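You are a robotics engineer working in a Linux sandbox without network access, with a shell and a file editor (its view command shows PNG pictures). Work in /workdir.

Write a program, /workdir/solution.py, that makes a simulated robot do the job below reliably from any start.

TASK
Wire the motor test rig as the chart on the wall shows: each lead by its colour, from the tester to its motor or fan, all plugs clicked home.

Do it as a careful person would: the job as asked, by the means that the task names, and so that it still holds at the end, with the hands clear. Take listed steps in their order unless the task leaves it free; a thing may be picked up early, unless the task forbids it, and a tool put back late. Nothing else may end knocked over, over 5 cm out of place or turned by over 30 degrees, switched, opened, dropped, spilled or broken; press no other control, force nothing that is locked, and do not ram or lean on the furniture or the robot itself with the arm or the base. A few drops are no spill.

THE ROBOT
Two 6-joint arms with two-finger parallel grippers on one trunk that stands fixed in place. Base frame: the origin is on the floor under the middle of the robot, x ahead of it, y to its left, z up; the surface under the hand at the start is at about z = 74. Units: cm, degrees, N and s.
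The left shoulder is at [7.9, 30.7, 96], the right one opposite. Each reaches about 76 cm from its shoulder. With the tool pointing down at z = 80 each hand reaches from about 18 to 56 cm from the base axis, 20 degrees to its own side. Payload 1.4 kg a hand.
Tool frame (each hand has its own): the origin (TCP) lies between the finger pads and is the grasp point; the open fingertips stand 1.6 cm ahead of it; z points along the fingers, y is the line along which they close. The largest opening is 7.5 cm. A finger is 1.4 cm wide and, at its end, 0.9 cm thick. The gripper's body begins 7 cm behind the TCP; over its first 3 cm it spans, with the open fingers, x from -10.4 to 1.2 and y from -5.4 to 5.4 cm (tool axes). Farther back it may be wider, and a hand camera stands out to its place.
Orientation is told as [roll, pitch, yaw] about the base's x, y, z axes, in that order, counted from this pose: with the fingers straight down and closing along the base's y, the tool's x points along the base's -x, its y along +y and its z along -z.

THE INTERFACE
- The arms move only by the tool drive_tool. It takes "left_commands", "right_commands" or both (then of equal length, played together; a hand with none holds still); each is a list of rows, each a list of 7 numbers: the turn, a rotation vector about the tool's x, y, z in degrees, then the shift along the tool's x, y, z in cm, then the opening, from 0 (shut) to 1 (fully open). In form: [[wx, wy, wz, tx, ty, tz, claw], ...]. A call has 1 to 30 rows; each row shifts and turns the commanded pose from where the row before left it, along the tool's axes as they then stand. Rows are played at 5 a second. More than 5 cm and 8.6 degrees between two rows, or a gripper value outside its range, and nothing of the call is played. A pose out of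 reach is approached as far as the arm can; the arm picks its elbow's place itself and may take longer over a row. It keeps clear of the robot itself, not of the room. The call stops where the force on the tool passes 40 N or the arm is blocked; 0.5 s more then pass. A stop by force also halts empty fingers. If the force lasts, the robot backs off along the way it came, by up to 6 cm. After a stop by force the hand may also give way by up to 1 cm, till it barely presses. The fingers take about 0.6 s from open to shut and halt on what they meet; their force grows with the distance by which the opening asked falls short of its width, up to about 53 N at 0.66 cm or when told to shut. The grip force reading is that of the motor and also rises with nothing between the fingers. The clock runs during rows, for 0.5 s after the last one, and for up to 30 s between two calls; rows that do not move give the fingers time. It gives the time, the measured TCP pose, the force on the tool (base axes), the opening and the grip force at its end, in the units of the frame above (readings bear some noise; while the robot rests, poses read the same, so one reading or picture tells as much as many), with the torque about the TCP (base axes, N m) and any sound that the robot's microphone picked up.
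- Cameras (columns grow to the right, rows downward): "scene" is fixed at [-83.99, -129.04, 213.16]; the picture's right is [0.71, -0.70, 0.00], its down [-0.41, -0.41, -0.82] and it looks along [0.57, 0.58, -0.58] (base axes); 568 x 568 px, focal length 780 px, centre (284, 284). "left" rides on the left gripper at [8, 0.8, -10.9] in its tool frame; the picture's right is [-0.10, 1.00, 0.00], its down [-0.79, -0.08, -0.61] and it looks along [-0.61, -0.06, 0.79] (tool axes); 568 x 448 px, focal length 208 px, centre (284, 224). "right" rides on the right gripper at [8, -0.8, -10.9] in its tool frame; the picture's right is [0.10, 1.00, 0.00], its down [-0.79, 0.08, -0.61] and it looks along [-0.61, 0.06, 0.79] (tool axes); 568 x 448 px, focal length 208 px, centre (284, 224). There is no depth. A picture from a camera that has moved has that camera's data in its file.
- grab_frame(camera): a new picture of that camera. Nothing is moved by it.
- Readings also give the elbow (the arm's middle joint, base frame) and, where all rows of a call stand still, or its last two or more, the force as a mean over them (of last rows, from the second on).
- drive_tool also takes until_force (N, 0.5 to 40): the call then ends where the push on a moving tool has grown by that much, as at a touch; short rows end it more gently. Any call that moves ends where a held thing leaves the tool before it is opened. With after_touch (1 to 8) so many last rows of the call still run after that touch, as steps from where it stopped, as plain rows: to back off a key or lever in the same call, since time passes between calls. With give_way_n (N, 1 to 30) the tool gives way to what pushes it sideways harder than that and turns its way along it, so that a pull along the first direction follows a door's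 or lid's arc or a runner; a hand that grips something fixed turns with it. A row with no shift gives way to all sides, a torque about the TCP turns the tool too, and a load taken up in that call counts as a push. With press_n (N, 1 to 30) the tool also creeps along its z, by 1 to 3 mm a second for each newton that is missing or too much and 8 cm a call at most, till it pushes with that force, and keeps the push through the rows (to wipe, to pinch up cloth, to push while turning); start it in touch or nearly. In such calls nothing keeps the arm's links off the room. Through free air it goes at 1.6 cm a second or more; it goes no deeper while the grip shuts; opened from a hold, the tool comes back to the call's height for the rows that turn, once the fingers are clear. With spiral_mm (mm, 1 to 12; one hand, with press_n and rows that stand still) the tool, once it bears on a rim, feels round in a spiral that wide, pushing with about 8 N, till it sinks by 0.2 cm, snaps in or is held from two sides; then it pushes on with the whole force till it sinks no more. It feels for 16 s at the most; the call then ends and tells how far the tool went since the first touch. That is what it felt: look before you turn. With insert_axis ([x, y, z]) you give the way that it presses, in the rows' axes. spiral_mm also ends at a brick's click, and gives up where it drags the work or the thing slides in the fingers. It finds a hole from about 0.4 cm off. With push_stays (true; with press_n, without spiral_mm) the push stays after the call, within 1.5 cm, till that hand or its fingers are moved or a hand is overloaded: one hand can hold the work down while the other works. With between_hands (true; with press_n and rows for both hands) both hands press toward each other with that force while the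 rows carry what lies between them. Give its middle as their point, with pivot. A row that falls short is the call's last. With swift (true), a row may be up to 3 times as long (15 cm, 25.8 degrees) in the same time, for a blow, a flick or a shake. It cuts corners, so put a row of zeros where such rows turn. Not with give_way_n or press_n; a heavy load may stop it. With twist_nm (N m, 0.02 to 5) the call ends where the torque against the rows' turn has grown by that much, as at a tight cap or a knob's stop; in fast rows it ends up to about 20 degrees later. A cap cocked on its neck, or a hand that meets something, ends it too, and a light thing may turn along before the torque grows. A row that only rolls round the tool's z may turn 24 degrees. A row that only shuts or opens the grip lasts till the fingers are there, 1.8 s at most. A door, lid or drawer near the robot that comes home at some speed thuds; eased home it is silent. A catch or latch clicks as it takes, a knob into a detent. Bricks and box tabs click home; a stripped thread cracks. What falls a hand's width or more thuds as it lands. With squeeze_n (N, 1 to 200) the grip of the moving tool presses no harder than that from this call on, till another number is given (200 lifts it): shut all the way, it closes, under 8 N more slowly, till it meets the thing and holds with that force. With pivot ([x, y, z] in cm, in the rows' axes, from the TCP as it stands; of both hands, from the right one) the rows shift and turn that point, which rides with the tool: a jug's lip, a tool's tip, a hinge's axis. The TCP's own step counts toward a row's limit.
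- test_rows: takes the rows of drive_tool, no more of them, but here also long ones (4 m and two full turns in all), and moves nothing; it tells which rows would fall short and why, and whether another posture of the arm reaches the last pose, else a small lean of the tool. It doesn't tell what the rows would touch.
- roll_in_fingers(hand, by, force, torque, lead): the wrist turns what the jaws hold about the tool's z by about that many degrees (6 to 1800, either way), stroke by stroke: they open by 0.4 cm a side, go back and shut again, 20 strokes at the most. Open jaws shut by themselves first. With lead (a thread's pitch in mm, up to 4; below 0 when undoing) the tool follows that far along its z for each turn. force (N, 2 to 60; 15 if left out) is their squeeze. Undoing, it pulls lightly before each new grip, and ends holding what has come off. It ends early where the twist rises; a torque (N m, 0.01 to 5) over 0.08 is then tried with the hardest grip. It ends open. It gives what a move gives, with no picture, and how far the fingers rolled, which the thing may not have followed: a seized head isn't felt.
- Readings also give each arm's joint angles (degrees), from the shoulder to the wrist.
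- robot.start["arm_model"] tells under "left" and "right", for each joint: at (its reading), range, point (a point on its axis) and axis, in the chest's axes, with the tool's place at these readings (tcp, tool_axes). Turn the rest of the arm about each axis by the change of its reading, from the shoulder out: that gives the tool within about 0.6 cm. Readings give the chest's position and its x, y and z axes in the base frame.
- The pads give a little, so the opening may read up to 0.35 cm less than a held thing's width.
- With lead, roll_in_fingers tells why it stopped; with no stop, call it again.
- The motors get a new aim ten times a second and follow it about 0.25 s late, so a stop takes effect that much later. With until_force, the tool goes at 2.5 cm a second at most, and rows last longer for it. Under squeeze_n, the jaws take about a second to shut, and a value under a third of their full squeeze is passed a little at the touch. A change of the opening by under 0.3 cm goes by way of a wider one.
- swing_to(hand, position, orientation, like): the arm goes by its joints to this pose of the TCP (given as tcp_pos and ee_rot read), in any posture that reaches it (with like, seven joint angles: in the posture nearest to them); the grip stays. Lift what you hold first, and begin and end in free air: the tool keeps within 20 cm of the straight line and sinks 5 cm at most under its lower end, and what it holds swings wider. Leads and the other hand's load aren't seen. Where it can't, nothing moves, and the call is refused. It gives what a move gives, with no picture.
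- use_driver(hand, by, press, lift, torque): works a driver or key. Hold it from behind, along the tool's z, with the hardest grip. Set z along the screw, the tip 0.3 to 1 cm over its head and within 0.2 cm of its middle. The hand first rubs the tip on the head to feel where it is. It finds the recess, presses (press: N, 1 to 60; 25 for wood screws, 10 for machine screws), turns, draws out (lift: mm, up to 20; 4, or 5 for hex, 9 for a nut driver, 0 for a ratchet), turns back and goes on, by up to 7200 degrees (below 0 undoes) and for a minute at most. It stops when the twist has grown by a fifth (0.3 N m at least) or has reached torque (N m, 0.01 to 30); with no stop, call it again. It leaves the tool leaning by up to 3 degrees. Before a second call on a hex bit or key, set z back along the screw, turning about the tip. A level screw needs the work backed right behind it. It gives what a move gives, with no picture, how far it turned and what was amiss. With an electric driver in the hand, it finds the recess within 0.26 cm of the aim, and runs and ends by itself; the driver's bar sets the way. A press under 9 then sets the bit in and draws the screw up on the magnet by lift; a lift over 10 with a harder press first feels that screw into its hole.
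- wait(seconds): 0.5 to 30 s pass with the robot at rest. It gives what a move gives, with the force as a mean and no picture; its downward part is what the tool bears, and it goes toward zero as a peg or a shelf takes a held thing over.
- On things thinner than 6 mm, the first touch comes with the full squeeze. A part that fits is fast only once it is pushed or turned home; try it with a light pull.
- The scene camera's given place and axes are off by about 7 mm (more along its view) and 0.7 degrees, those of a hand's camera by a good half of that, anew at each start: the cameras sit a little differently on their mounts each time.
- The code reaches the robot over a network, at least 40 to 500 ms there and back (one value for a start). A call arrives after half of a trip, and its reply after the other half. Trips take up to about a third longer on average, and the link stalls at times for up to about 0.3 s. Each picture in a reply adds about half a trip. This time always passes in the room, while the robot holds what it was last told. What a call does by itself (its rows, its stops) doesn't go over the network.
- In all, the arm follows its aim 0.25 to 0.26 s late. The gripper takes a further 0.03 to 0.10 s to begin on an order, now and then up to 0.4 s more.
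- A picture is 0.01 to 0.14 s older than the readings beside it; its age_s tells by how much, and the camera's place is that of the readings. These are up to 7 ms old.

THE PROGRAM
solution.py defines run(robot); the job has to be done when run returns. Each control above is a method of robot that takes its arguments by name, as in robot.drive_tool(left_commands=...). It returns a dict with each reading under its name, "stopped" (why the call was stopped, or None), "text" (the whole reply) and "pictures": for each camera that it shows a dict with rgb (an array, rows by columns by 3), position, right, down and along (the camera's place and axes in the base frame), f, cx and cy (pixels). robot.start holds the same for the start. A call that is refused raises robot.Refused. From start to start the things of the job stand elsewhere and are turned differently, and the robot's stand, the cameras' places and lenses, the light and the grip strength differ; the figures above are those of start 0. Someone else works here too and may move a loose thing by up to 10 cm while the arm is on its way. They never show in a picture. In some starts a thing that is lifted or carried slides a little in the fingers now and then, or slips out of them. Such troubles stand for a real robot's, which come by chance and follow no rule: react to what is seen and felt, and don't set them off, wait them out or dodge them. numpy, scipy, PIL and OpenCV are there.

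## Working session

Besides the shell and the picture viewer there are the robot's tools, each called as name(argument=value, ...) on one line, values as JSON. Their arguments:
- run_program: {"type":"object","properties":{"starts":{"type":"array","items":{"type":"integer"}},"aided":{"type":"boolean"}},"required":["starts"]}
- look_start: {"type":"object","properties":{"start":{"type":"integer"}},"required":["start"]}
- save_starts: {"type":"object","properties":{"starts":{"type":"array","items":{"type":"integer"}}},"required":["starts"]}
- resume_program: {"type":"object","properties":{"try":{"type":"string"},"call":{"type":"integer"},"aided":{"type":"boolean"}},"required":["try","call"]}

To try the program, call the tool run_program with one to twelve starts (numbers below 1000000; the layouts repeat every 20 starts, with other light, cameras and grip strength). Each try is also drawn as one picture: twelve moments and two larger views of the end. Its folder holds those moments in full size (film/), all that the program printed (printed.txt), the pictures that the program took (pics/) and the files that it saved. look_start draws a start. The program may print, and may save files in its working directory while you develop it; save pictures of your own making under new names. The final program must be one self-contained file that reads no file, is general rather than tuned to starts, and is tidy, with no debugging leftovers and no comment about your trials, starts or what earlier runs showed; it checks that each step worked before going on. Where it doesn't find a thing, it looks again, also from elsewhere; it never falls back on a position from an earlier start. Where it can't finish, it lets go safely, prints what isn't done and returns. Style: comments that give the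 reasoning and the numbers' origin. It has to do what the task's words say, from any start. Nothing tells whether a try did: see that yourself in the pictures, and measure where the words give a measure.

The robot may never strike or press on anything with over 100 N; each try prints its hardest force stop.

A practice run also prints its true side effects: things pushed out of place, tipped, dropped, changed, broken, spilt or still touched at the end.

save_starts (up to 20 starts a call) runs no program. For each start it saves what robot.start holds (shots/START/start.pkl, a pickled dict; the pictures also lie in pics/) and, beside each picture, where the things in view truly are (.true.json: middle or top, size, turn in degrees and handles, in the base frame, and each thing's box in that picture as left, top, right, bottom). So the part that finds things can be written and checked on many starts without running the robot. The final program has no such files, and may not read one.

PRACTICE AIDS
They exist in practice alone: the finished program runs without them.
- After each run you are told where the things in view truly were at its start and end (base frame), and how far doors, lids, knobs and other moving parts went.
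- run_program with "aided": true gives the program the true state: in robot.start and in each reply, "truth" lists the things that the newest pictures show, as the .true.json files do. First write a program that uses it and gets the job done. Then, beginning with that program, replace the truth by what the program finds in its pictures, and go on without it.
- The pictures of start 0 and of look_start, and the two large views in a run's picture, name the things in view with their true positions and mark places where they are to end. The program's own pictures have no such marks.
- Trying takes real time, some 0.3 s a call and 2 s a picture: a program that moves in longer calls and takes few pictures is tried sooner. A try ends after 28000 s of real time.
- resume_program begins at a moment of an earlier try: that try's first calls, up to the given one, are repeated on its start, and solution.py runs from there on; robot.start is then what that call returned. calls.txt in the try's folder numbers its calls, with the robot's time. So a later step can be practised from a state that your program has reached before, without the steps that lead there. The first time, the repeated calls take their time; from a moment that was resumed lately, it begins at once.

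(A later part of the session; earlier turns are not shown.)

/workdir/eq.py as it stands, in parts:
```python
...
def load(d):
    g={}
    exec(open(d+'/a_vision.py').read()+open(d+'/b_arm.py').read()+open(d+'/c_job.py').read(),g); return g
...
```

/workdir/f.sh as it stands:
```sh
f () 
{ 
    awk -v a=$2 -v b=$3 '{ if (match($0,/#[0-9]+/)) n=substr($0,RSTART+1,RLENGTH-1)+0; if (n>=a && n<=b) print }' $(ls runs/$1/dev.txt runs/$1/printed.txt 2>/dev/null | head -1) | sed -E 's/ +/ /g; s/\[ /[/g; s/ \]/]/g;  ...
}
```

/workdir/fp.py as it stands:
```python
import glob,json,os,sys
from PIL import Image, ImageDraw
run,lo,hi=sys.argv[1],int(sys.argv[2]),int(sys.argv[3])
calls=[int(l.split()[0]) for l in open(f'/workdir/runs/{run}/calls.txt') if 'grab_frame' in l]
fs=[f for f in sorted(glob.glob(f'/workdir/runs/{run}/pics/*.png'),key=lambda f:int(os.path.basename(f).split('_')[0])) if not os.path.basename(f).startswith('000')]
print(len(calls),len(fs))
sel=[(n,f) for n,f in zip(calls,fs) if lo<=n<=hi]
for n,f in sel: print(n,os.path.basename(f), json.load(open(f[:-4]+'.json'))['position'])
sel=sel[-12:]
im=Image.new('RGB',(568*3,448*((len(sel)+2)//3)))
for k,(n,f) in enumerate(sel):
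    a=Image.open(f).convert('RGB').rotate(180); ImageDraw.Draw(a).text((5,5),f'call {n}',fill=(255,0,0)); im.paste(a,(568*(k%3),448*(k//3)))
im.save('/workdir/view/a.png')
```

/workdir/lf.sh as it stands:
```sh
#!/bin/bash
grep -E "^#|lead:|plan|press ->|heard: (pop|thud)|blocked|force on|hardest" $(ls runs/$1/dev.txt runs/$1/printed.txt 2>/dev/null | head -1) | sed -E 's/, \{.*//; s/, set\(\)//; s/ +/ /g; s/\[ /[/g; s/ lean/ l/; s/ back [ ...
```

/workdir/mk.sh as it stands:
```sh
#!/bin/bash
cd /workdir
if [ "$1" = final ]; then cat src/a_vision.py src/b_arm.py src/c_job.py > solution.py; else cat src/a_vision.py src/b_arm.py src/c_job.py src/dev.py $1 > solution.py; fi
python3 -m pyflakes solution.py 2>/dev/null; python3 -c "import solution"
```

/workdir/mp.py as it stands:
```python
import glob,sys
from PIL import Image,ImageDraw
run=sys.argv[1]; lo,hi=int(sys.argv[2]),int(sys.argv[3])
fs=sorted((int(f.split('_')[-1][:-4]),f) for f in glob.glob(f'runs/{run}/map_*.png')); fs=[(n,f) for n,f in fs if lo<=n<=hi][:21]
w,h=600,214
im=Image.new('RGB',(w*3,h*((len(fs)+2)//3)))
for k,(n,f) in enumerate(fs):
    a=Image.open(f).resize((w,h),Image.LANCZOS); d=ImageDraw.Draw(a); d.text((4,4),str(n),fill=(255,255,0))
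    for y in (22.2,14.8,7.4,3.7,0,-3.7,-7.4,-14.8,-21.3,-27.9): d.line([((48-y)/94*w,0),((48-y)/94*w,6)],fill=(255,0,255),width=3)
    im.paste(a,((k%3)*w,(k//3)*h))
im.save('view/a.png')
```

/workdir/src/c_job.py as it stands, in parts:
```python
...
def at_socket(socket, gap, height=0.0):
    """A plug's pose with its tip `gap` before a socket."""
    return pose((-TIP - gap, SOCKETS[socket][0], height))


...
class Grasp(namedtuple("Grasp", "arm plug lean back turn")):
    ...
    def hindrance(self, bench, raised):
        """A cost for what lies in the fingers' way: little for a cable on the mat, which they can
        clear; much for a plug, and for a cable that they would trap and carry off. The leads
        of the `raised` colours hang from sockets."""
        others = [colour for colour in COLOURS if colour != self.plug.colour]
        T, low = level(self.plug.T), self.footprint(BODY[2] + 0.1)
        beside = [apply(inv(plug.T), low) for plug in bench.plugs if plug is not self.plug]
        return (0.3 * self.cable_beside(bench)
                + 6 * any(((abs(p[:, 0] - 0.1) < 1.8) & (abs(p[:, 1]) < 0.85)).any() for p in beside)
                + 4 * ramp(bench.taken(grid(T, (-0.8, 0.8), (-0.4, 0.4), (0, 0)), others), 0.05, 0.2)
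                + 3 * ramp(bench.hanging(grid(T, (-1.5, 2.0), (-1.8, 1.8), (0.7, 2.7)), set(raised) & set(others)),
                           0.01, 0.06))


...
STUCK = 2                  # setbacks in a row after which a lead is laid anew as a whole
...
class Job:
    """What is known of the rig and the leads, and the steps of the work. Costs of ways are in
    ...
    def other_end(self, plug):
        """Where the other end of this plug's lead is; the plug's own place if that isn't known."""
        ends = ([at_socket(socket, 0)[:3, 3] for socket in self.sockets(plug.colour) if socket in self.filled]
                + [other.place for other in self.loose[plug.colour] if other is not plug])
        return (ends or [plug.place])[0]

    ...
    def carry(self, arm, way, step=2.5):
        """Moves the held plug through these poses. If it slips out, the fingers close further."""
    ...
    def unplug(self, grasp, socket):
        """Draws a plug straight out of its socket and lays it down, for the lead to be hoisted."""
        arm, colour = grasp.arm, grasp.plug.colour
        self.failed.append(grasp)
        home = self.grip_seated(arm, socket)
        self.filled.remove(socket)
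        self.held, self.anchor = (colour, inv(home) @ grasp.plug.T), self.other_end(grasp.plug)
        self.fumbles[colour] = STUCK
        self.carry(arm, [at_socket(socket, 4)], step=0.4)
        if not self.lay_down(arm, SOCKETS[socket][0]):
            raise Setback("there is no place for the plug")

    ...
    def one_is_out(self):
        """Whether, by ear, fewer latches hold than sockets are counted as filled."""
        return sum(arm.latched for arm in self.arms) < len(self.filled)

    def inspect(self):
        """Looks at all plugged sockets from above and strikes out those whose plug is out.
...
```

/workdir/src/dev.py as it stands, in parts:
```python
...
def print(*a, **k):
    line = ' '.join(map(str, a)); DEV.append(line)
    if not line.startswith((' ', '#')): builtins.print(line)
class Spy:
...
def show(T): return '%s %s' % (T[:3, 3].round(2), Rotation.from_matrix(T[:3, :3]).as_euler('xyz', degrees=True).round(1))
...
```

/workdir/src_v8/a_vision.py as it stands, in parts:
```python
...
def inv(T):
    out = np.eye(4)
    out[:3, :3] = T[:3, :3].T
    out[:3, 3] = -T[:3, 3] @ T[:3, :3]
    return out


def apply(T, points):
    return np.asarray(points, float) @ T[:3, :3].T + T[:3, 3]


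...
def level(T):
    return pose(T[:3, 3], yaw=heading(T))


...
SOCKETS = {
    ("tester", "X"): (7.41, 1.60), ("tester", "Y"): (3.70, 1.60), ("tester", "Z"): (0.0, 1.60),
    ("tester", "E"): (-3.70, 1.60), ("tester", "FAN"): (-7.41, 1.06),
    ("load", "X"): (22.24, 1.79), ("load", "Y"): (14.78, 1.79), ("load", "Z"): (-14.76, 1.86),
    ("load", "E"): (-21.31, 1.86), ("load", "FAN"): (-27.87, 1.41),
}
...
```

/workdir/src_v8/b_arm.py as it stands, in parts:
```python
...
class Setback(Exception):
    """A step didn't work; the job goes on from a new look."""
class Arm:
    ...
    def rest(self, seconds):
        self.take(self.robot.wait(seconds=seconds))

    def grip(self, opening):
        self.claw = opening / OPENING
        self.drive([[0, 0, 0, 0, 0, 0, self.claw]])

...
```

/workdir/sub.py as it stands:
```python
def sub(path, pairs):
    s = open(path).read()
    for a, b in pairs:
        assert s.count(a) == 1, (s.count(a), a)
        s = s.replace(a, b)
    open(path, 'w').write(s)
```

```bash
cd /workdir && grep -l -i "arm_model" *.py | head -20; ls runs | grep -v "^0[0-9][0-9]_start" | head; ls runs/027_start403 | head -5; sed -n 370,376p runs/027_start403/calls.txt | cut -c1-150; ./lf.sh 027_start426 100 | cut -c1-150 | head -40
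```

```text
final_v1.py
solution.py
t4.py
w1.py
calls.txt
dev.txt
film
film.png
log.pkl
370 568.5 s drive_tool
371 571.6 s drive_tool
372 573.9 s drive_tool
373 574.1 s grab_frame
374 577.4 s drive_tool
375 577.6 s test_rows
376 582.1 s drive_tool

PLAN ('blue', -36) caught gy rw wr_ yg_ awkward 0s
  #16 hoist <right blue [-10 -23 -3] [-3 -1 12] l 40> -36
PLAN ('red', 31) caught gy rw wr_ yg_ awkward b 0s
  #51 hoist <left red [-13 -5 -3] [-2 -1 5] l 20> 31
PLAN ('white', None) caught gy yg_ awkward b 0s
  #85 plug_in <right white [-7 -5 -3] [-1 -1 -13 ] l 50> ('load', 'FAN') OK
PLAN ('white', None) caught gy yg_ awkward b 0s
  #120 plug_in <right white [-9 -8 -3] [-2 0 51] l 50> ('tester', 'FAN') OK
PLAN ('green', 19) caught gy yg_ awkward b 0s
  #157 hoist <left green [-7 16 -3] [-0 -1 9] l 40> 19
PLAN ('green', 19) caught yg_ awkward b 0s
  #191 hoist <left green [-6 15 -3] [-1 0 16] l 40> 19
PLAN ('yellow', 8) caught yg_ awkward b 0s
  #224 hoist <right yellow [-7 6 -3] [-1 -2 -25 ] l 40> 8
PLAN ('yellow', None) caught awkward b 0s
  #258 plug_in <right yellow [-8 4 -3] [-2 -2 13] l 50> ('tester', 'E') OK
PLAN ('yellow', None) caught awkward b 0s
  #294 plug_in <right yellow [-10 10 -3] [-1 -2 38] l 50> ('load', 'E') OK
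PLAN ('green', None) caught awkward b 0s
  #330 plug_in <left green [-6 15 -3] [-3 -1 28] l 50> ('tester', 'Y') OK
PLAN ('green', None) caught awkward b 0s
  #365 plug_in <left green [-9 20 -3] [-3 -1 42] l 50> ('load', 'Y') OK
PLAN ('red', None) caught awkward b 0s
  #400 plug_in <left red [-8 27 -3] [-0 -1 11] l 50> ('tester', 'X') OK
PLAN ('red', None) caught awkward b 0s
  #436 plug_in <left red [-9 29 -3] [-2 -0 54] l 50> ('load', 'X') OK
PLAN ('blue', None) caught awkward b 0s
  #470 shift <right blue [-10 -35 -3] [-0 -5 -56] l 20> -35
PLAN ('blue', None) caught awkward b 0s
  #495 shift <right blue [-9 -35 -3 ] [3 -4 -45] l 20> -35
PLAN ('blue', None) caught awkward b 0s
  #520 shift <right blue [-8 -37 -3] [2 -4 -42] l 20> -37
PLAN ('blue', None) caught awkward b 0s
  #545 tug <right blue [-13 -32 -3] [0 0 -56] l 30> [-3 5 0 ]
PLAN ('blue', None) caught awkward b 0s
  #564 shift <right blue [-14 -32 -3] [1 -3 -57] l 20> -32
PLAN ('blue', None) caught awkward b 0s
  #589 shift <right blue [-9 -33 -3] [0 -2 -30] l 20> -33
PLAN ('blue', None) caught awkward b 0s
```

```bash
cd /workdir && cat > ed8.py <<'E'
from sub import sub
sub('src/c_job.py', [
("""        self.filled.remove(socket)
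        self.held, self.anchor = (colour, inv(home) @ grasp.plug.T), self.other_end(grasp.plug)
        self.fumbles[colour] = STUCK
        self.carry(arm, [at_socket(socket, 4)], step=0.4)
""", """        self.held, self.anchor = (colour, inv(home) @ grasp.plug.T), (self.loose[colour] or [grasp.plug])[0].place
        self.carry(arm, [at_socket(socket, 4)], step=0.4)
        if not self.one_is_out():
            raise Setback("the plug didn't come out")
        self.filled.remove(socket)
        self.fumbles[colour] = STUCK
"""),
])
E
python3 ed8.py
python3 - <<'E'
import pickle
s=pickle.load(open('/workdir/shots/0/start.pkl','rb'))
open('/workdir/resume.py','w').write('MODEL = '+repr(s['arm_model'])+'''
_spy = Spy.__init__
def _spy_init(s, robot):
    _spy(s, robot)
    if robot.start.get('t', 0) > 1 or 'arm_model' not in robot.start or 'left' not in robot.start.get('pictures', {}) or 'right' not in robot.start.get('pictures', {}):
        r = dict(robot.wait(seconds=0.5)); r.setdefault('arm_model', robot.start.get('arm_model', MODEL))
        r['pictures'] = {k: robot.grab_frame(camera=k)['pictures'][k] for k in ('left', 'right')}
        s.start = r
_begin = Job.begin
def _b(self):
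    _begin(self)
    self.filled = set(SOCKETS); self.arms[0].latched = 100
    self.inspect(); self.setbacks.clear(); self.fumbles.clear()
    self.arms[0].latched = len(self.filled) - self.arms[1].latched
    print('resumed with', sorted(self.filled))
Job.begin = _b
''')
E
./mk.sh resume.py; grep -n "survey\|plan ->" runs/027_start419/dev.txt | grep -E "#(50[0-9]|59[0-9])" | cut -c1-80; sed -n '508p;593p' runs/027_start419/calls.txt; sed -n '468,470p' runs/027_start426/calls.txt
```

```text
240:  #508 survey -> 2 views r(-7,28,75 s0.7) r(-26,21,144 s0.6) g(-9,21,15 s0.7
241:  #508 plan -> ('green', None) caught rg_ awkward r 0s
291:  #593 survey -> 2 views r(-26,21,140 s0.6)
292:  #593 plan -> ('red', None) caught  awkward r 0s
508 733.1 s grab_frame
593 841.4 s grab_frame
468 647.6 s drive_tool
469 647.6 s grab_frame
470 649.0 s test_rows
```

resume_program(try="027_start403", call=373, aided=true)

```text
start 403: the program crashed; ended at 575 s after 0 calls; force stops 0; side effects: none; picture: runs/029_start403/film.png
truly, at the start (base frame, cm): red lead middle [24.9, -23.8, 74.3]; red plug middle [32.6, -16.0, 74.6], turned -58.0 degrees; red plug middle [35.3, -20.4, 74.6], turned -58.0 degrees; green lead middle [30.6, 7.8, 74.4]; green plug middle [39.5, 14.0, 74.6], turned -70.0 degrees; green plug middle [41.6, 9.1, 74.6], turned -69.0 degrees; blue lead middle [22.5, -34.5, 74.3]; blue plug middle [33.1, -31.7, 74.6], turned -89.0 degrees; blue plug middle [33.2, -36.9, 74.6], turned -89.0 degrees; yellow lead middle [30.7, 3.2, 74.4]; yellow plug middle [41.9, 2.0, 74.6], turned -109.0 degrees; yellow plug middle [39.3, -2.9, 74.6], turned -107.0 degrees; white lead middle [23.9, -7.1, 74.3]; white plug middle [34.7, -5.4, 74.6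], turned -95.0 degrees; white plug middle [34.2, -10.6, 74.6], turned -95.0 degrees
truly, at the end (base frame, cm): red lead middle [27.2, -13.8, 74.3]; red plug middle [38.9, -13.5, 74.6], turned -101.0 degrees; red plug middle [35.9, -20.1, 74.6], turned -108.0 degrees; green lead middle [28.9, 2.1, 74.4]; green plug middle [36.7, 9.9, 74.6], turned -64.0 degrees; green plug middle [38.9, 5.8, 74.6], turned -54.0 degrees; blue lead middle [26.2, -41.9, 74.3]; blue plug middle [37.2, -41.2, 74.6], turned -102.0 degrees; blue plug middle [35.9, -47.6, 74.6], turned -107.0 degrees; yellow lead middle [23.4, -0.7, 74.4]; yellow plug middle [34.3, 0.7, 74.6], turned 110.0 degrees; yellow plug middle [32.1, 6.2, 74.7], turned 113.0 degrees; white lead middle [33.3, -15.7, 75.2]; white plug middle [44.7, -16.2, 77.9], turned -90.0 degrees; white plug middle [42.2, -18.9, 74.6], turned -91.0 degrees; folded orange t-shirt middle [14.0, -66.6, 77.1], turned -89.0 degrees
rig [50.  0. 78.  0.] real 0 cpu 1
Traceback (most recent call last):
  File "solution.py", line 2190, in run
    try: _run(Spy(robot))
         ~~~~^^^^^^^^^^^^
  File "solution.py", line 2072, in run
    job = Job(robot)
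  File "solution.py", line 2185, in init
    def init(self, robot): JOB[0] = self; _init(self, robot)
                                          ~~~~~^^^^^^^^^^^^^
  File "solution.py", line 1397, in __init__
    self.arms = [Arm(robot, side, self.estimate) for side in ("left", "right")]
                 ~~~^^^^^^^^^^^^^^^^^^^^^^^^^^^^
  File "solution.py", line 964, in __init__
    self.given_mount = self.mount = inv(self.read) @ self.camera_of(start["pictures"][side])
                                                                    ~~~~~~~~~~~~~~~~~^^^^^^
KeyError: 'right'
```

```bash
cd /workdir && sed -i 's/^_begin = Job.begin/Spy.__init__ = _spy_init\n_begin = Job.begin/' resume.py && ./mk.sh resume.py && tail -20 solution.py | cut -c1-150 && grep -n "didn't come out" src/c_job.py
```

```text
    try: _run(Spy(robot))
    finally:
        pickle.dump(LOG, open('log.pkl', 'wb')); print('rig', JOB[0].estimate.x[:4], 'real %.0f cpu %.0f' % (time.time() - t, time.process_time())); o
MODEL = {'left': {'at': [-20.15, 5.69, 0.0, 94.83, 79.4, 90.56, -20.03], 'range': [[-148.0, 173.0], [-88.0, 118.0], [0.0, 0.0], [2.0, 175.0], [-88.0, 
_spy = Spy.__init__
def _spy_init(s, robot):
    _spy(s, robot)
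    if robot.start.get('t', 0) > 1 or 'arm_model' not in robot.start or 'left' not in robot.start.get('pictures', {}) or 'right' not in robot.start.ge
        r = dict(robot.wait(seconds=0.5)); r.setdefault('arm_model', robot.start.get('arm_model', MODEL))
        r['pictures'] = {k: robot.grab_frame(camera=k)['pictures'][k] for k in ('left', 'right')}
        s.start = r
Spy.__init__ = _spy_init
_begin = Job.begin
def _b(self):
    _begin(self)
    self.filled = set(SOCKETS); self.arms[0].latched = 100
    self.inspect(); self.setbacks.clear(); self.fumbles.clear()
    self.arms[0].latched = len(self.filled) - self.arms[1].latched
    print('resumed with', sorted(self.filled))
Job.begin = _b
806:            raise Setback("the plug didn't come out")
```

resume_program(try="027_start403", call=373, aided=true)

```text
start 403: the program ran to its end; ended at 2623 s after 1375 calls; force stops 0; side effects: none; picture: runs/030_start403/film.png
truly, at the start (base frame, cm): red lead middle [24.9, -23.8, 74.3]; red plug middle [32.6, -16.0, 74.6], turned -58.0 degrees; red plug middle [35.3, -20.4, 74.6], turned -58.0 degrees; green lead middle [30.6, 7.8, 74.4]; green plug middle [39.5, 14.0, 74.6], turned -70.0 degrees; green plug middle [41.6, 9.1, 74.6], turned -69.0 degrees; blue lead middle [22.5, -34.5, 74.3]; blue plug middle [33.1, -31.7, 74.6], turned -89.0 degrees; blue plug middle [33.2, -36.9, 74.6], turned -89.0 degrees; yellow lead middle [30.7, 3.2, 74.4]; yellow plug middle [41.9, 2.0, 74.6], turned -109.0 degrees; yellow plug middle [39.3, -2.9, 74.6], turned -107.0 degrees; white lead middle [23.9, -7.1, 74.3]; white plug middle [34.7, -5.4, 74.6], turned -95.0 degrees; white plug middle [34.2, -10.6, 74.6], turned -95.0 degrees
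truly, at the end (base frame, cm): red lead middle [34.9, 6.3, 76.2]; red plug middle [44.7, 13.5, 78.2], turned -90.0 degrees; red plug middle [44.8, -1.4, 78.0], turned -90.0 degrees; green lead middle [19.0, -2.5, 75.8]; green plug middle [28.1, 2.1, 74.8], turned -137.0 degrees; green plug middle [29.1, 1.1, 74.8], turned -33.0 degrees; blue lead middle [36.3, -16.1, 76.3]; blue plug middle [44.8, -23.4, 78.0], turned -93.0 degrees; blue plug middle [44.8, -8.9, 78.0], turned -88.0 degrees; yellow lead middle [36.5, -21.8, 76.6]; yellow plug middle [44.8, -12.6, 78.1], turned -85.0 degrees; white lead middle [35.4, -26.5, 75.9]; white plug middle [44.7, -16.3, 77.9], turned -87.0 degrees; white plug middle [44.8, -36.4, 78.0], turned -93.0 degrees; folded orange t-shirt middle [14.0, -66.6, 77.1], turned -89.0 degrees; folded orange t-shirt middle [14.3, -66.2, 75.0], turned -91.0 degrees
resumed with [('tester', 'FAN')]
green lead: the fingers rest on something
green lead: the fingers rest on something
green lead: the fingers rest on something
green lead: the fingers rest on something
green lead: the fingers rest on something
green lead: the fingers rest on something
green lead: the fingers rest on something
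yellow lead: the plug isn't as it was
green lead: the fingers rest on something
yellow lead: the plug sits askew in the fingers
green lead: the fingers rest on something
green lead: the fingers rest on something
green lead: the fingers rest on something
green lead: the fingers rest on something
green lead: the fingers rest on something
green lead: the cable isn't where it was
green lead: no plug is within reach
green lead: no plug is within reach
green lead: no plug is within reach
green lead: no plug is within reach
green lead: no plug is within reach
green lead: no plug is within reach
Not plugged in: tester Y, load Y
rig [45.25 -9.54 78.39 -1.08] real 2660 cpu 187
```

```bash
cd /workdir; ./lf.sh 030_start403 100 | cut -c1-190 | head -100; python3 mp.py 030_start403 0 900
```

```text
  #6 inspect
PLAN ('red', 31) caught gy_ yg awkward 0s
  #25 hoist <left red [-7 -4 -3] [0 0 -10] l 40> 31
PLAN ('white', None) caught gy_ yg awkward 0s
  #59 tug <right white [-8 -9 -3] [0 0 -7] l 10> [-6 0 0 ]
PLAN ('white', None) caught gy_ yg awkward 0s
  #78 plug_in <right white [-8 -13 -3] [0 -0 -38] l 50> ('load', 'FAN') OK
PLAN ('yellow', 5) caught gy_ yg awkward 0s
  #110 hoist <left yellow [-11 9 -3 ] [-0 0 20] l 40> 5
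PLAN ('green', 13) caught awkward g 0s
  #139 tug <right green [-16 12 -3] [0 0 24] l -10> [-4 -2 -0 ]
PLAN ('green', 12) caught awkward g 0s
  #157 tug <left green [-19 8 -3] [0 0 15] l -10> [-2 -0 -0 ]
PLAN ('yellow', None) caught awkward g 0s
  #173 shift <right yellow [-10 3 -3] [-1 -4 7] l 20> 3
PLAN ('yellow', None) caught awkward g 0s
  #197 shift <left yellow [-6 3 -2] [-0 -4 -7] l 20> 3
PLAN ('yellow', 2) caught awkward gy 0s
  #219 hoist <right yellow [-8 -0 -3] [-0 -0 6] l 40> 2
PLAN ('green', 10) caught awkward g 0s
  #250 hoist <left green [-16 9 -3] [92 -1 21] l 0> 10 !! the fingers rest on something
PLAN ('green', 10) caught awkward g 0s
  #265 hoist <right green [-16 9 -3] [87 -1 20] l -10> 10 !! the fingers rest on something
PLAN ('green', 10) caught awkward g 0s
  #282 hoist <left green [-16 9 -3 ] [89 -2 21 ] l -18> 10 !! the fingers rest on something
PLAN ('green', 10) caught awkward g 0s
  #297 shift <right green [-17 11 -3] [88 -2 25] l 0> 14 !! the fingers rest on something
PLAN ('green', 10) caught awkward g 0s
  #314 shift <left green [-17 11 -3 ] [92 -1 25] l -10> 14 !! the fingers rest on something
PLAN ('green', 11) caught awkward g 0s
  #330 hoist <left green [-16 9 -3] [89 -2 21] l -18> 11 !! the fingers rest on something
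PLAN ('green', 10) caught awkward g 0s
  #345 hoist <right green [-16 9 -3] [84 -2 20] l -10> 10 !! the fingers rest on something
PLAN ('yellow', None) caught awkward g 0s
  #363 shift <right yellow [-8 -1 -3] [-1 -1 20] l 20> -3
PLAN ('yellow', None) caught awkward g 0s
  #387 shift <left yellow [-9 2 -3] [-0 -3 3] l 20> 2
PLAN ('yellow', None) caught awkward g 0s
  #409 shift <right yellow [-7 -2 -3 ] [-0 -1 11] l 20> -3
PLAN ('yellow', None) caught awkward g 0s
  #433 shift <left yellow [-8 2 -3] [-4 -3 -0] l 20> 2
PLAN ('yellow', 1) caught awkward gy 0s
  #455 hoist <right yellow [-8 2 -3] [-4 -5 -7] l 40> 1
PLAN ('yellow', None) caught gy_ awkward g 0s
  #487 plug_in <right yellow [-8 4 -3] [2 -0 -17] l 50> ('tester', 'E') OK
PLAN ('yellow', None) caught awkward g 0s
  #520 tug <right yellow [-15 -8 -3] [0 0 -8] l -10> [-6 1 0 ]
PLAN ('yellow', None) caught awkward g 0s
  #539 unplug <right yellow [-1 -3 0 ] [0 0 0] l 50> ('tester', 'E') { #551 heard: pop}
PLAN ('yellow', 1) caught awkward gy 0s
  #568 shift <right yellow [-8 -2 -3] [2 -1 -4] l 20> -2
PLAN ('yellow', 1) caught awkward gy 0s
  #593 hoist <right yellow [-9 -2 -3] [3 -1 -2] l 40> 1
PLAN ('yellow', None) caught gy_ awkward g 0s
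  #625 shift <right yellow [-8 6 -3] [1 2 -9] l 20> 6
PLAN ('yellow', None) caught gy_ awkward g 0s
  #650 shift <right yellow [-7 6 -3] [2 1 -7] l 20> 6
PLAN ('yellow', None) caught gy_ awkward g 0s
  #675 plug_in <right yellow [-8 6 -3] [1 2 -12 ] l 50> ('tester', 'E') OK
PLAN ('yellow', None) caught awkward g 0s
  #709 shift <right yellow [-7 -0 -3] [-1 0 54] l 20> -8
PLAN ('yellow', None) caught awkward g 0s
  #734 plug_in <right yellow [-5 -12 -2] [-0 -2 -18] l 50> ('load', 'E') !! the plug isn't as it was
PLAN ('yellow', None) caught awkward g 0s
  #747 unplug <right yellow [-1 -3 0 ] [0 0 0] l 50> ('tester', 'E') { #759 heard: pop}
PLAN ('green', 10) caught awkward gy 0s
  #775 shift <left green [-17 11 -3] [95 -3 25] l 0> 14 !! the fingers rest on something
PLAN ('yellow', None) caught awkward gy 0s
  #794 shift <right yellow [-14 -16 -3 ] [-14 -10 -52] l 20> -21
PLAN ('yellow', None) caught awkward gy 0s
  #819 plug_in <right yellow [-8 -21 -3] [-4 -5 -20] l 50> ('load', 'E') !! the plug sits askew in the fingers
PLAN ('green', 10) caught awkward gy 0s
  #843 shift <left green [-16 9 -3] [93 -1 22] l 0> 9 !! the fingers rest on something
PLAN ('yellow', None) caught awkward gy 0s
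  #862 tug <right yellow [-13 -19 -3] [0 0 -14] l -10> [-6 1 0 ]
PLAN ('yellow', None) caught awkward gy 0s
  #881 plug_in <right yellow [-13 -10 -3] [-1 -0 42] l 50> ('tester', 'E') OK
PLAN ('yellow', None) caught awkward g 0s
  #915 shift <right yellow [-15 -14 -2] [10 -4 -82] l 0> -21
PLAN ('yellow', None) caught awkward g 0s
  #940 plug_in <right yellow [-10 -20 -3] [4 -2 -77] l 50> ('load', 'E') no { #974 stopped in row 1 (right hand): the arm was blocked; the commanded pose is now the measured one} OK
PLAN ('blue', None) caught awkward g 0s
  #988 plug_in <right blue [-8 -32 -3] [-0 -0 -11] l 50> ('load', 'Z') OK
PLAN ('blue', None) caught awkward g 0s
  #1019 plug_in <right blue [-9 -36 -3] [-0 -0 -58] l 50> ('tester', 'Z') OK
PLAN ('green', 10) caught awkward g 0s
  #1048 hoist <left green [-16 9 -3] [89 0 21] l -18> 10 !! the fingers rest on something
PLAN ('green', 10) caught awkward g 0s
  #1058 hoist <left green [-16 9 -3] [85 -0 22] l 0> 10 !! the fingers rest on something
PLAN ('red', 32) caught awkward g 0s
  #1068 hoist <left red [-12 29 -3] [1 -0 -27] l 20> 32
PLAN ('green', 10) caught awkward g 0s
  #1092 shift <left green [-17 10 -3] [86 2 24] l 0> 14 !! the fingers rest on something
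PLAN ('green', 10) caught awkward g 0s
  #1102 hoist <left green [-16 9 -3] [86 0 21] l -10> 10 !! the fingers rest on something
PLAN ('red', 31) caught awkward g 0s
  #1112 hoist <left red [-8 28 -3] [-1 -1 9] l 40> 31
PLAN ('green', 11) caught awkward g 0s
  #1145 tug <right green [-18 9 -3] [0 0 17] l -10> [-2 -0 -0 ] !! the cable isn't where it was
```

View /workdir/view/a.png

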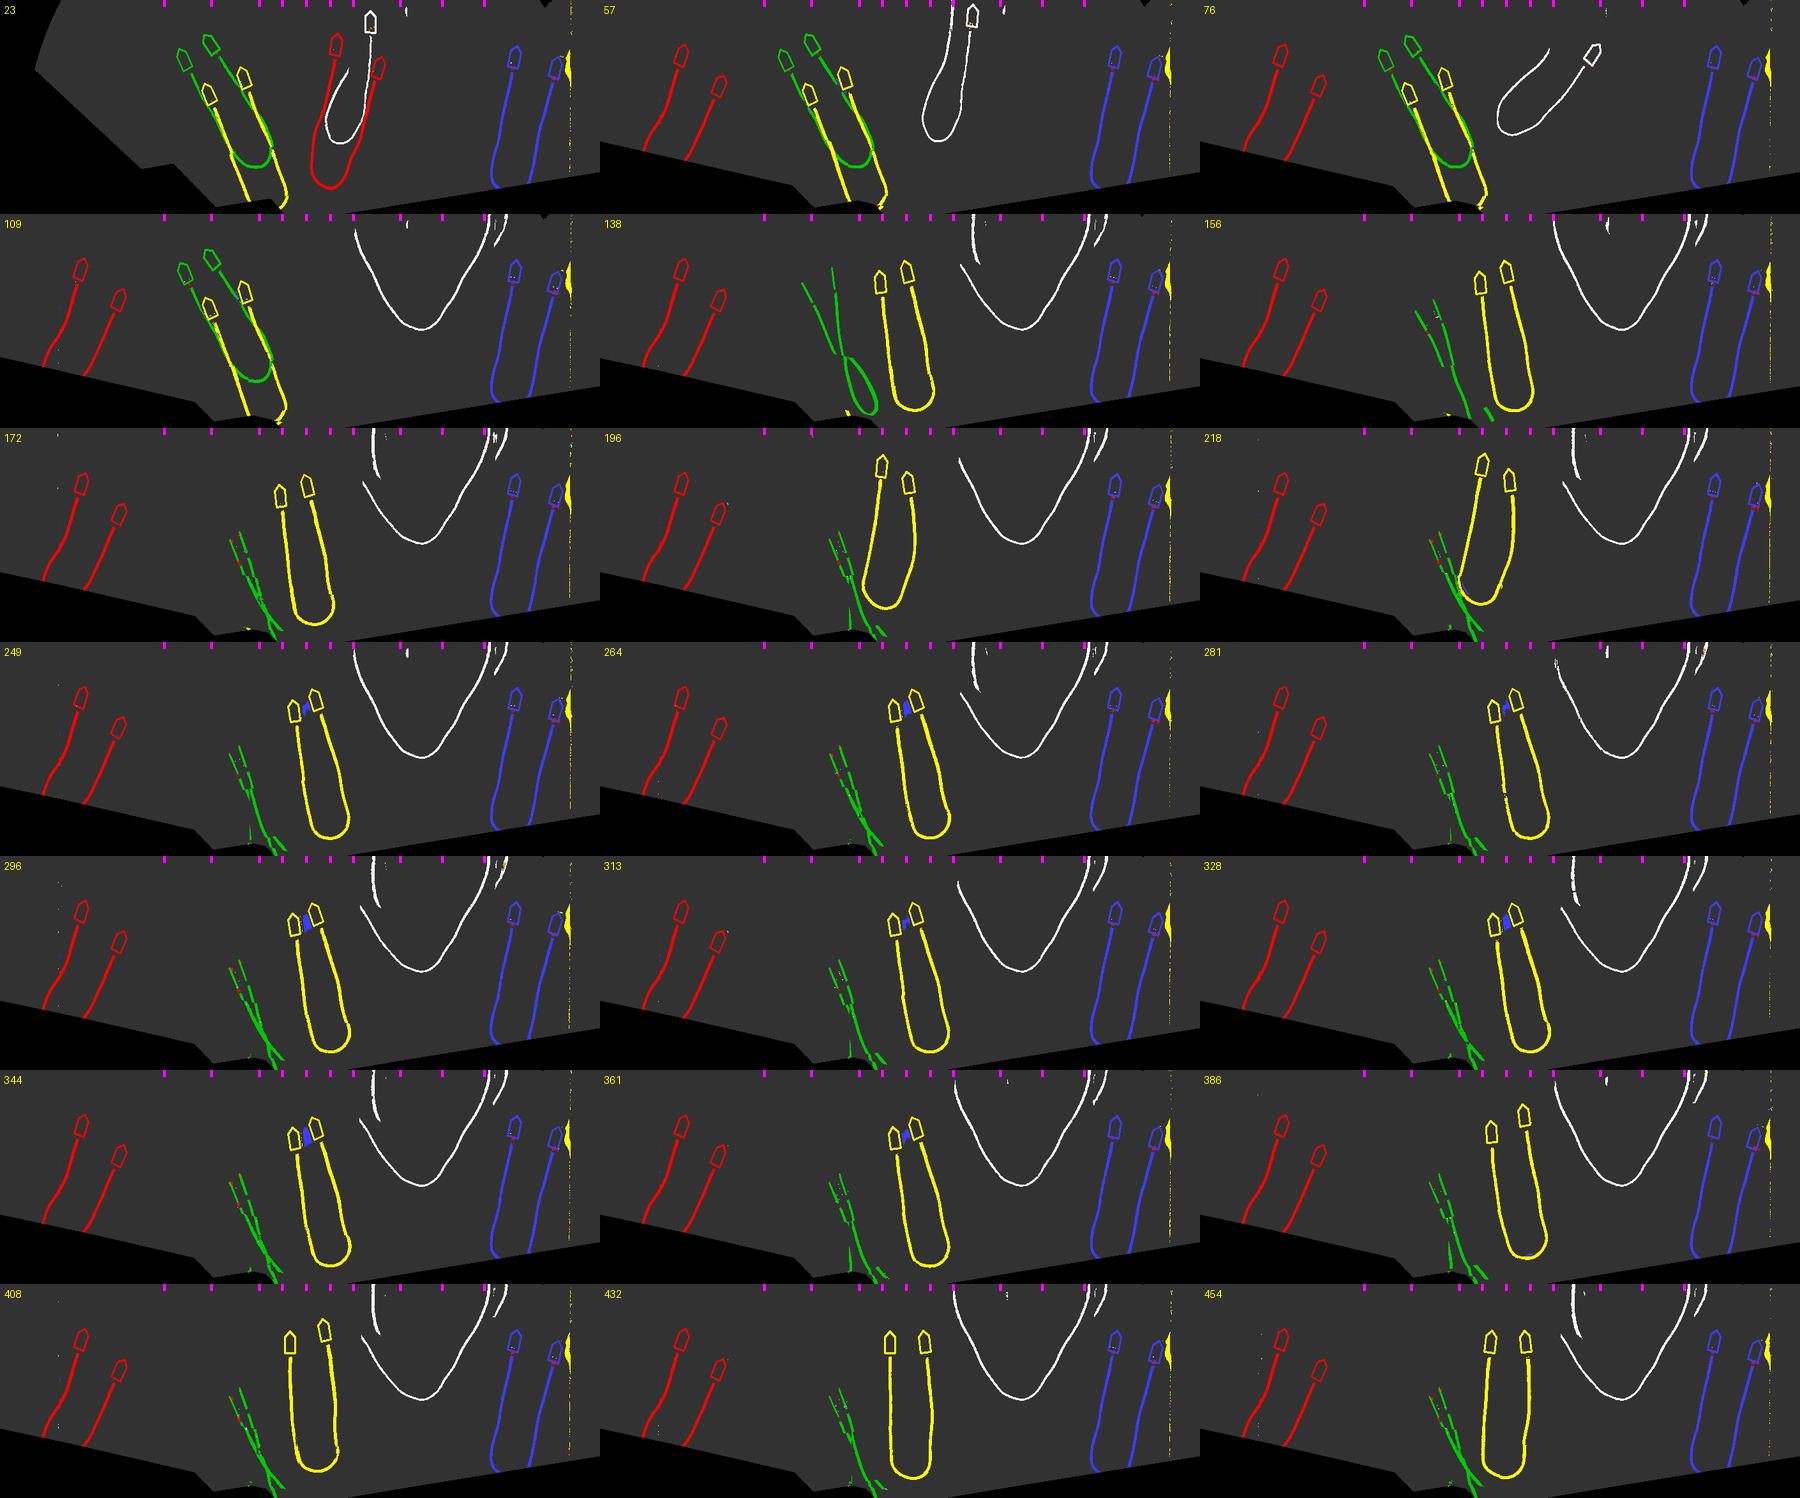

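```bash
cd /workdir && . ./f.sh; f 030_start403 136 262 | grep -v "look\|follow\|arc ->" | cut -c1-230; grep -E "survey" runs/030_start403/dev.txt | grep -E "#(138|156) " | cut -c1-300
```

```text
 #138 survey -> 3 views r(-13,29,-26 s0.7) r(-8,35,-20 s0.6) g(-10,11,8 SIDE s0.6) g(-12,15,31 SIDE s0.4) b(-10,-39,-18 s0.6) b(-9,-33,-13 s0.6) y(-9,-0,15 s0.7) y(-10,4,7 s0.6)
 #138 plan -> ('green', 13) caught awkward g 0s
 ways hoist 6.8 r y11 l40 | 7.0 l y11 l40 | 7.0 r y11 l20 | 7.2 l y11 l20 
 ways unplug 
 ways shift 8.2 r y11 l20 | 8.3 r y11 l40 | 8.4 r y11 l20 | 8.4 r y11 l20 
 ways shift 8.3 r y15 l20 | 8.4 r y15 l40 | 8.5 l y15 l20 | 8.5 r y15 l20 
#139 t799 tug <right green [-16.64 12.68 -3.45] [0. 0. 24.4] s0.00 lean -10 back -0.1 turn 0> [-4.55 -2.07 -0.]
 #147 tug -> 3.22
 #156 survey -> 4 views r(-8,35,-21 s0.7) r(-13,29,-25 s0.7) g(-14,11,23 SIDE s0.5) g(-16,13,34 SIDE s0.3) b(-9,-33,-12 s0.6) b(-10,-39,-17 s0.5) y(-10,4,7 s0.6) y(-9,-0,15 s0.6)
 #156 plan -> ('green', 12) caught awkward g 0s
 ways hoist 7.1 l y11 l20 | 7.3 l y11 l0 | 7.3 r y11 l20 | 7.4 l y11 l-10 
 ways unplug 
 ways shift 8.2 l y11 l20 | 8.4 l y11 l20 | 8.4 l y11 l20 | 8.4 l y11 l0 
 ways shift 9.5 l y13 l20 | 9.6 l y13 l20 | 9.7 l y13 l0 | 9.7 r y13 l20 
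#157 t824 tug <left green [-19.54 8.75 -3.45] [0. 0. 15.7] s0.00 lean -10 back -0.1 turn 0> [-2.89 -0.81 -0.]
 #165 tug -> 3.21
 #172 survey -> 3 views r(-13,29,-26 s0.7) r(-9,35,-21 s0.6) g(-17,10,21 SIDE s0.5) g(-18,11,25 SIDE s0.5) b(-10,-39,-17 s0.6) b(-9,-33,-13 s0.6) y(-9,-0,16 s0.7) y(-10,4,7 s0.6)
 #172 plan -> ('yellow', None) caught awkward g 0s
 ways plug 6.2 r y-0 l50.0 loadE | 6.4 r y-0 l50.0 testerE | 7.5 l y-0 l50.0 testerE | 11.0 r y4 l50.0 testerE
 ways unplug 
 ways shift 2.6 r y-0 l20 | 2.7 r y-0 l40 | 2.8 r y-0 l20 | 2.8 r y-0 l0 
 ways shift 2.6 r y4 l20 | 2.7 r y4 l40 | 2.8 r y4 l20 | 2.8 r y4 l0 
#173 t845 shift <right yellow [-10.28 3.99 -3.29] [-1.2 -4.6 7.3] s0.62 lean 20 back 0.5 turn 0> 3.99138553320253
 #181 pick -> held [0.11 0. -0.34] [0. -6.2 0.] width 1.45
 #196 survey -> 4 views r(-8,35,-20 s0.7) r(-13,29,-24 s0.7) g(-18,11,25 SIDE s0.4) g(-17,10,21 SIDE s0.3) b(-9,-33,-12 s0.6) b(-10,-39,-18 s0.5) y(-8,-0,10 s0.6) y(-6,4,-7 s0.6)
 #196 plan -> ('yellow', None) caught awkward g 0s
 ways plug 5.2 r y4 l50.0 testerE | 5.6 l y4 l50.0 testerE | 5.6 r y4 l50.0 loadE | 6.3 r y-0 l50.0 loadE
 ways unplug 
 ways shift 2.8 r y-0 l20 | 2.9 r y-0 l40 | 2.9 l y-0 l20 | 3.0 r y-0 l20 
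 ways shift 2.6 l y4 l20 | 2.7 l y4 l40 | 2.8 r y4 l20 | 2.8 l y4 l20 
#197 t877 shift <left yellow [-6.17 3.81 -2.99] [-0.8 -4.4 -7.2] s0.61 lean 20 back 0.5 turn 0> 3.8084272284930325
 #205 pick -> held [-0. 0. -0.25] [0. -8.5 0.] width 1.45
 #218 survey -> 3 views r(-13,29,-26 s0.7) r(-8,35,-20 s0.6) g(-18,11,25 SIDE s0.5) g(-17,10,21 SIDE s0.4) b(-10,-39,-17 s0.6) b(-9,-33,-13 s0.6) y(-8,-1,6 s0.6) y(-6,4,-13 s0.5)
 #218 plan -> ('yellow', 2) caught awkward gy 0s
 ways hoist 0.0 r y-1 l40 | 0.2 r y-1 l20 | 0.3 r y4 l40 | 0.4 r y-1 l0 
 ways unplug 
#219 t905 hoist <right yellow [-8.11 -0.57 -3.47] [-0.8 -0.1 6.3] s0.65 lean 40 back 0.9 turn 0> 2
 #227 pick -> held [0.01 0. -0.19] [0. 0.2 0.] width 1.43
 #249 survey -> 4 views r(-8,35,-20 s0.7) r(-13,29,-26 s0.7) g(-18,11,25 SIDE s0.4) g(-17,10,21 SIDE s0.3) b(-9,-33,-12 s0.6) b(-10,-39,-17 s0.5) y(-9,-2,20 s0.7) y(-10,2,10 s0.6)
 #249 plan -> ('green', 10) caught awkward g 0s
 ways hoist 7.3 l y10 l0 | 7.4 l y10 l-10 | 7.5 l y10 l-18 | 7.5 r y10 l0 
 ways unplug 
 ways shift 8.4 l y11 l0 | 8.6 l y11 l0 | 8.6 r y11 l0 | 8.7 l y11 l-10 
 ways shift 8.4 l y10 l0 | 8.5 l y10 l-10 | 8.6 l y10 l0 | 8.6 l y10 l0 
#250 t956 hoist <left green [-16.66 9.82 -3.36] [92.9 -1.9 21.4] s0.31 lean 0 back 0.2 turn 0> 10
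green lead: the fingers rest on something
  #138 survey -> 3 views r(-13,29,-26 s0.7) r(-8,35,-20 s0.6) g(-10,11,8 SIDE s0.6) g(-12,15,31 SIDE s0.4) b(-10,-39,-18 s0.6) b(-9,-33,-13 s0.6) y(-9,-0,15 s0.7) y(-10,4,7 s0.6)
  #156 survey -> 4 views r(-8,35,-21 s0.7) r(-13,29,-25 s0.7) g(-14,11,23 SIDE s0.5) g(-16,13,34 SIDE s0.3) b(-9,-33,-12 s0.6) b(-10,-39,-17 s0.5) y(-10,4,7 s0.6) y(-9,-0,15 s0.6)
```

```bash
cd /workdir && . ./f.sh; f 030_start403 360 487 | grep -E "ways|^#" | cut -c1-200; python3 fp.py 030_start403 130 262 > /dev/null; python3 - <<'E'
import subprocess
print(subprocess.run('python3 fp.py 030_start403 130 156',shell=True,capture_output=True,text=True).stdout)
E
```

```text
 ways plug 6.5 r y-2 l50.0 loadE | 6.9 r y-2 l50.0 testerE | 7.7 l y-2 l50.0 testerE | 11.5 r y2 l50.0 testerE
 ways unplug 
 ways shift 3.3 r y-2 l20 | 3.4 r y-2 l40 | 3.5 r y-2 l0 | 3.6 l y-2 l40 
 ways shift 4.2 l y2 l20 | 4.3 r y2 l20 | 10.1 l y2 l20 | 10.1 r y2 l20 
#363 t1114 shift <right yellow [-8.85 -1.59 -3.62] [-1.1 -1.5 20.3] s0.64 lean 20 back -0.1 turn 0> -3.7
 ways plug 6.3 r y-3 l50.0 loadE | 6.6 r y-3 l50.0 testerE | 7.5 l y-3 l50.0 testerE | 11.2 r y2 l50.0 testerE
 ways unplug 
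 ways shift 3.8 r y-3 l20 | 4.0 r y-3 l20 | 4.1 r y-3 l40 | 4.4 l y-3 l40 
 ways shift 3.7 l y2 l20 | 3.8 r y2 l20 | 3.9 l y2 l20 | 3.9 r y2 l20 
#387 t1144 shift <left yellow [-9.46 2.26 -3.59] [-0.9 -3.6 3.3] s0.62 lean 20 back 0.5 turn 0> 2.2568448418667484
 ways plug 6.1 r y-3 l50.0 loadE | 6.4 r y-3 l50.0 testerE | 7.7 l y-3 l50.0 testerE | 11.0 r y3 l50.0 testerE
 ways unplug 
 ways shift 3.8 r y-3 l20 | 3.9 r y-3 l40 | 4.6 l y-3 l40 | 5.4 l y-3 l20 
 ways shift 4.6 r y3 l20 | 4.7 r y3 l40 | 4.7 r y3 l20 | 4.8 r y3 l0 
#409 t1172 shift <right yellow [-7.25 -2.93 -3.6] [-0.8 -1.4 11.2] s0.69 lean 20 back -0.1 turn 0> -3.7
 ways plug 6.3 r y-3 l50.0 loadE | 6.6 r y-3 l50.0 testerE | 7.5 l y-3 l50.0 testerE | 11.2 r y3 l50.0 testerE
 ways unplug 
 ways shift 10.8 r y-3 l20 | 10.9 r y-3 l40 | 11.0 r y-3 l20 | 11.0 r y-3 l20 
 ways shift 4.7 l y3 l20 | 4.8 r y3 l20 | 4.8 l y3 l40 | 4.9 r y3 l40 
#433 t1203 shift <left yellow [-8.97 2.53 -3.27] [-4.8 -3.6 -0.5] s0.53 lean 20 back 0.5 turn 0> 2.5286114974389458
 ways hoist 0.3 r y2 l40 | 0.5 r y2 l20 | 0.7 l y2 l40 | 0.7 r y2 l0 
 ways unplug 
#455 t1232 hoist <right yellow [-8.92 2.43 -3.49] [-4. -5. -7.2] s0.54 lean 40 back 0.9 turn 0> 1
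 ways plug 5.2 r y5 l50.0 testerE | 5.6 l y5 l50.0 testerE | 5.6 r y5 l50.0 loadE | 6.5 r y1 l50.0 loadE
 ways unplug 
 ways shift 6.6 l y5 l20 | 6.7 l y5 l40 | 6.8 l y5 l20 | 6.8 l y5 l20 
 ways shift 11.8 r y1 l20 | 11.9 l y1 l20 | 11.9 r y1 l40 | 12.0 l y1 l40 
#487 t1289 plug_in <right yellow [-8.93 4.88 -3.35] [2.6 -0.7 -17.7] s0.68 lean 50.0 back 1.9 turn 0> ('tester', 'E')
543 436
132 553_left.png [22.1, -7.46, 89.38]
134 556_left.png [23.63, -9.3, 81.77]
136 562_left.png [25.56, 1.65, 99.62]
141 564_left.png [23.21, 16.43, 101.19]
143 567_right.png [23.92, -31.67, 101.91]
145 570_right.png [23.31, 1.73, 91.12]
153 578_right.png [24.83, -1.74, 99.38]
155 580_right.png [22.91, -16.63, 100.92]
```

View /workdir/view/a.png

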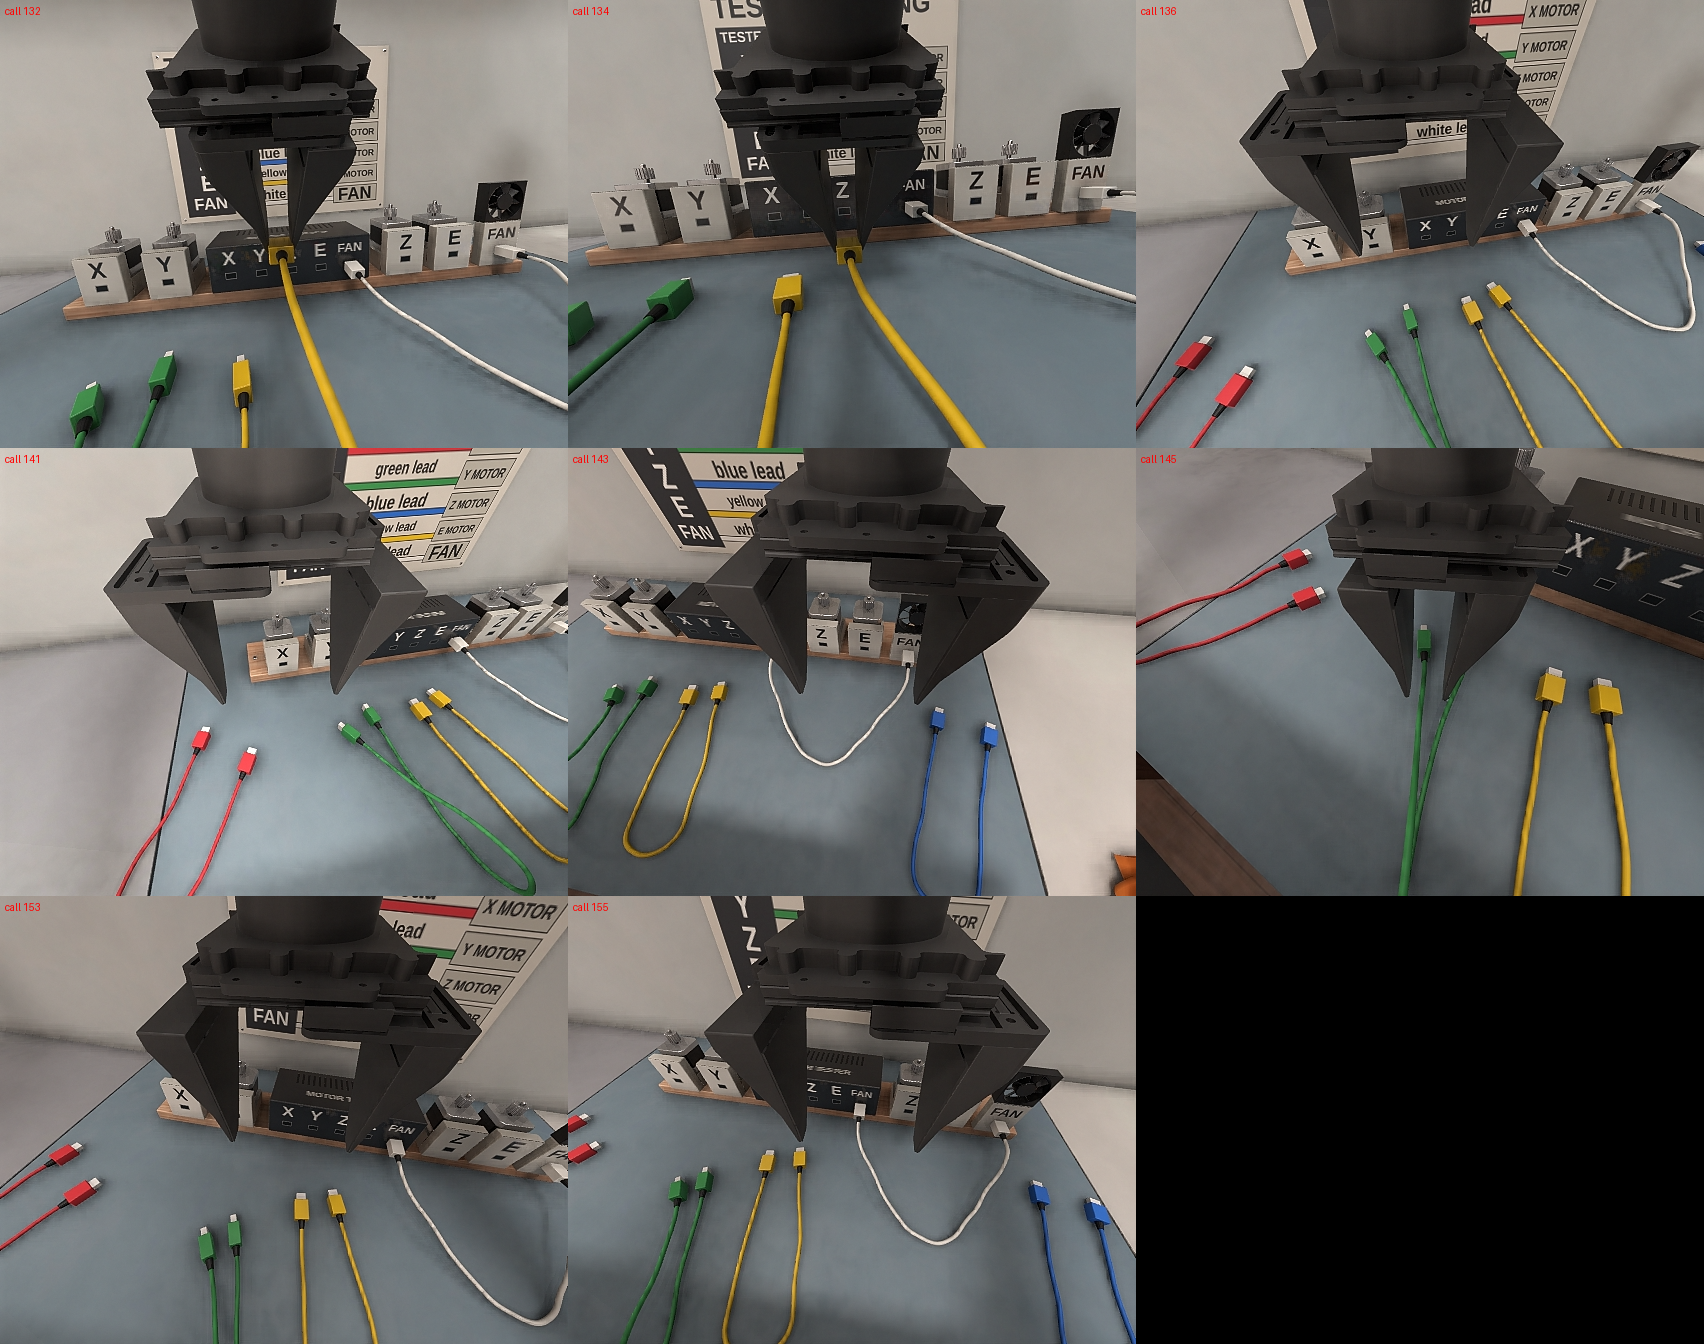

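```bash
cd /workdir && cat > ed9.py <<'E'
from sub import sub
sub('src/c_job.py', [
("beside = [apply(inv(plug.T), low) for", "beside = [apply(inv(level(plug.T)), low) for"),
])
E
python3 ed9.py; grep -n "inv(plug.T)\|inv(T)\|inv(here)\|\.T\[:3, 1\]\|\.T\[:2" src/c_job.py
cat > drops.py <<'E'
_carry = Job.carry
RNG = np.random.default_rng(); DROPS = [0]
def _drop(self, arm, way, step=2.5):
    if DROPS[0] < 4 and len(way) > 1 and RNG.random() < 0.2:
        DROPS[0] += 1
        k = RNG.integers(1, len(way) + 1)
        _carry(self, arm, way[:k], step)
        print('   #%d DROP at' % arm.robot.n, show(way[k - 1]))
        arm.grip(3.2); arm.rest(0.5); self.held = None
        raise Setback("DROPPED on purpose")
    return _carry(self, arm, way, step)
Job.carry = _drop
E
./mk.sh drops.py
```

```text
155:    along = sum(plug.T[:2, 0] for plug in plugs)
363:                if not any(PLUG_ROOM.hides(apply(inv(T), [plug.place]), apply(inv(T), view.eye))[0] for T in seated)]
```

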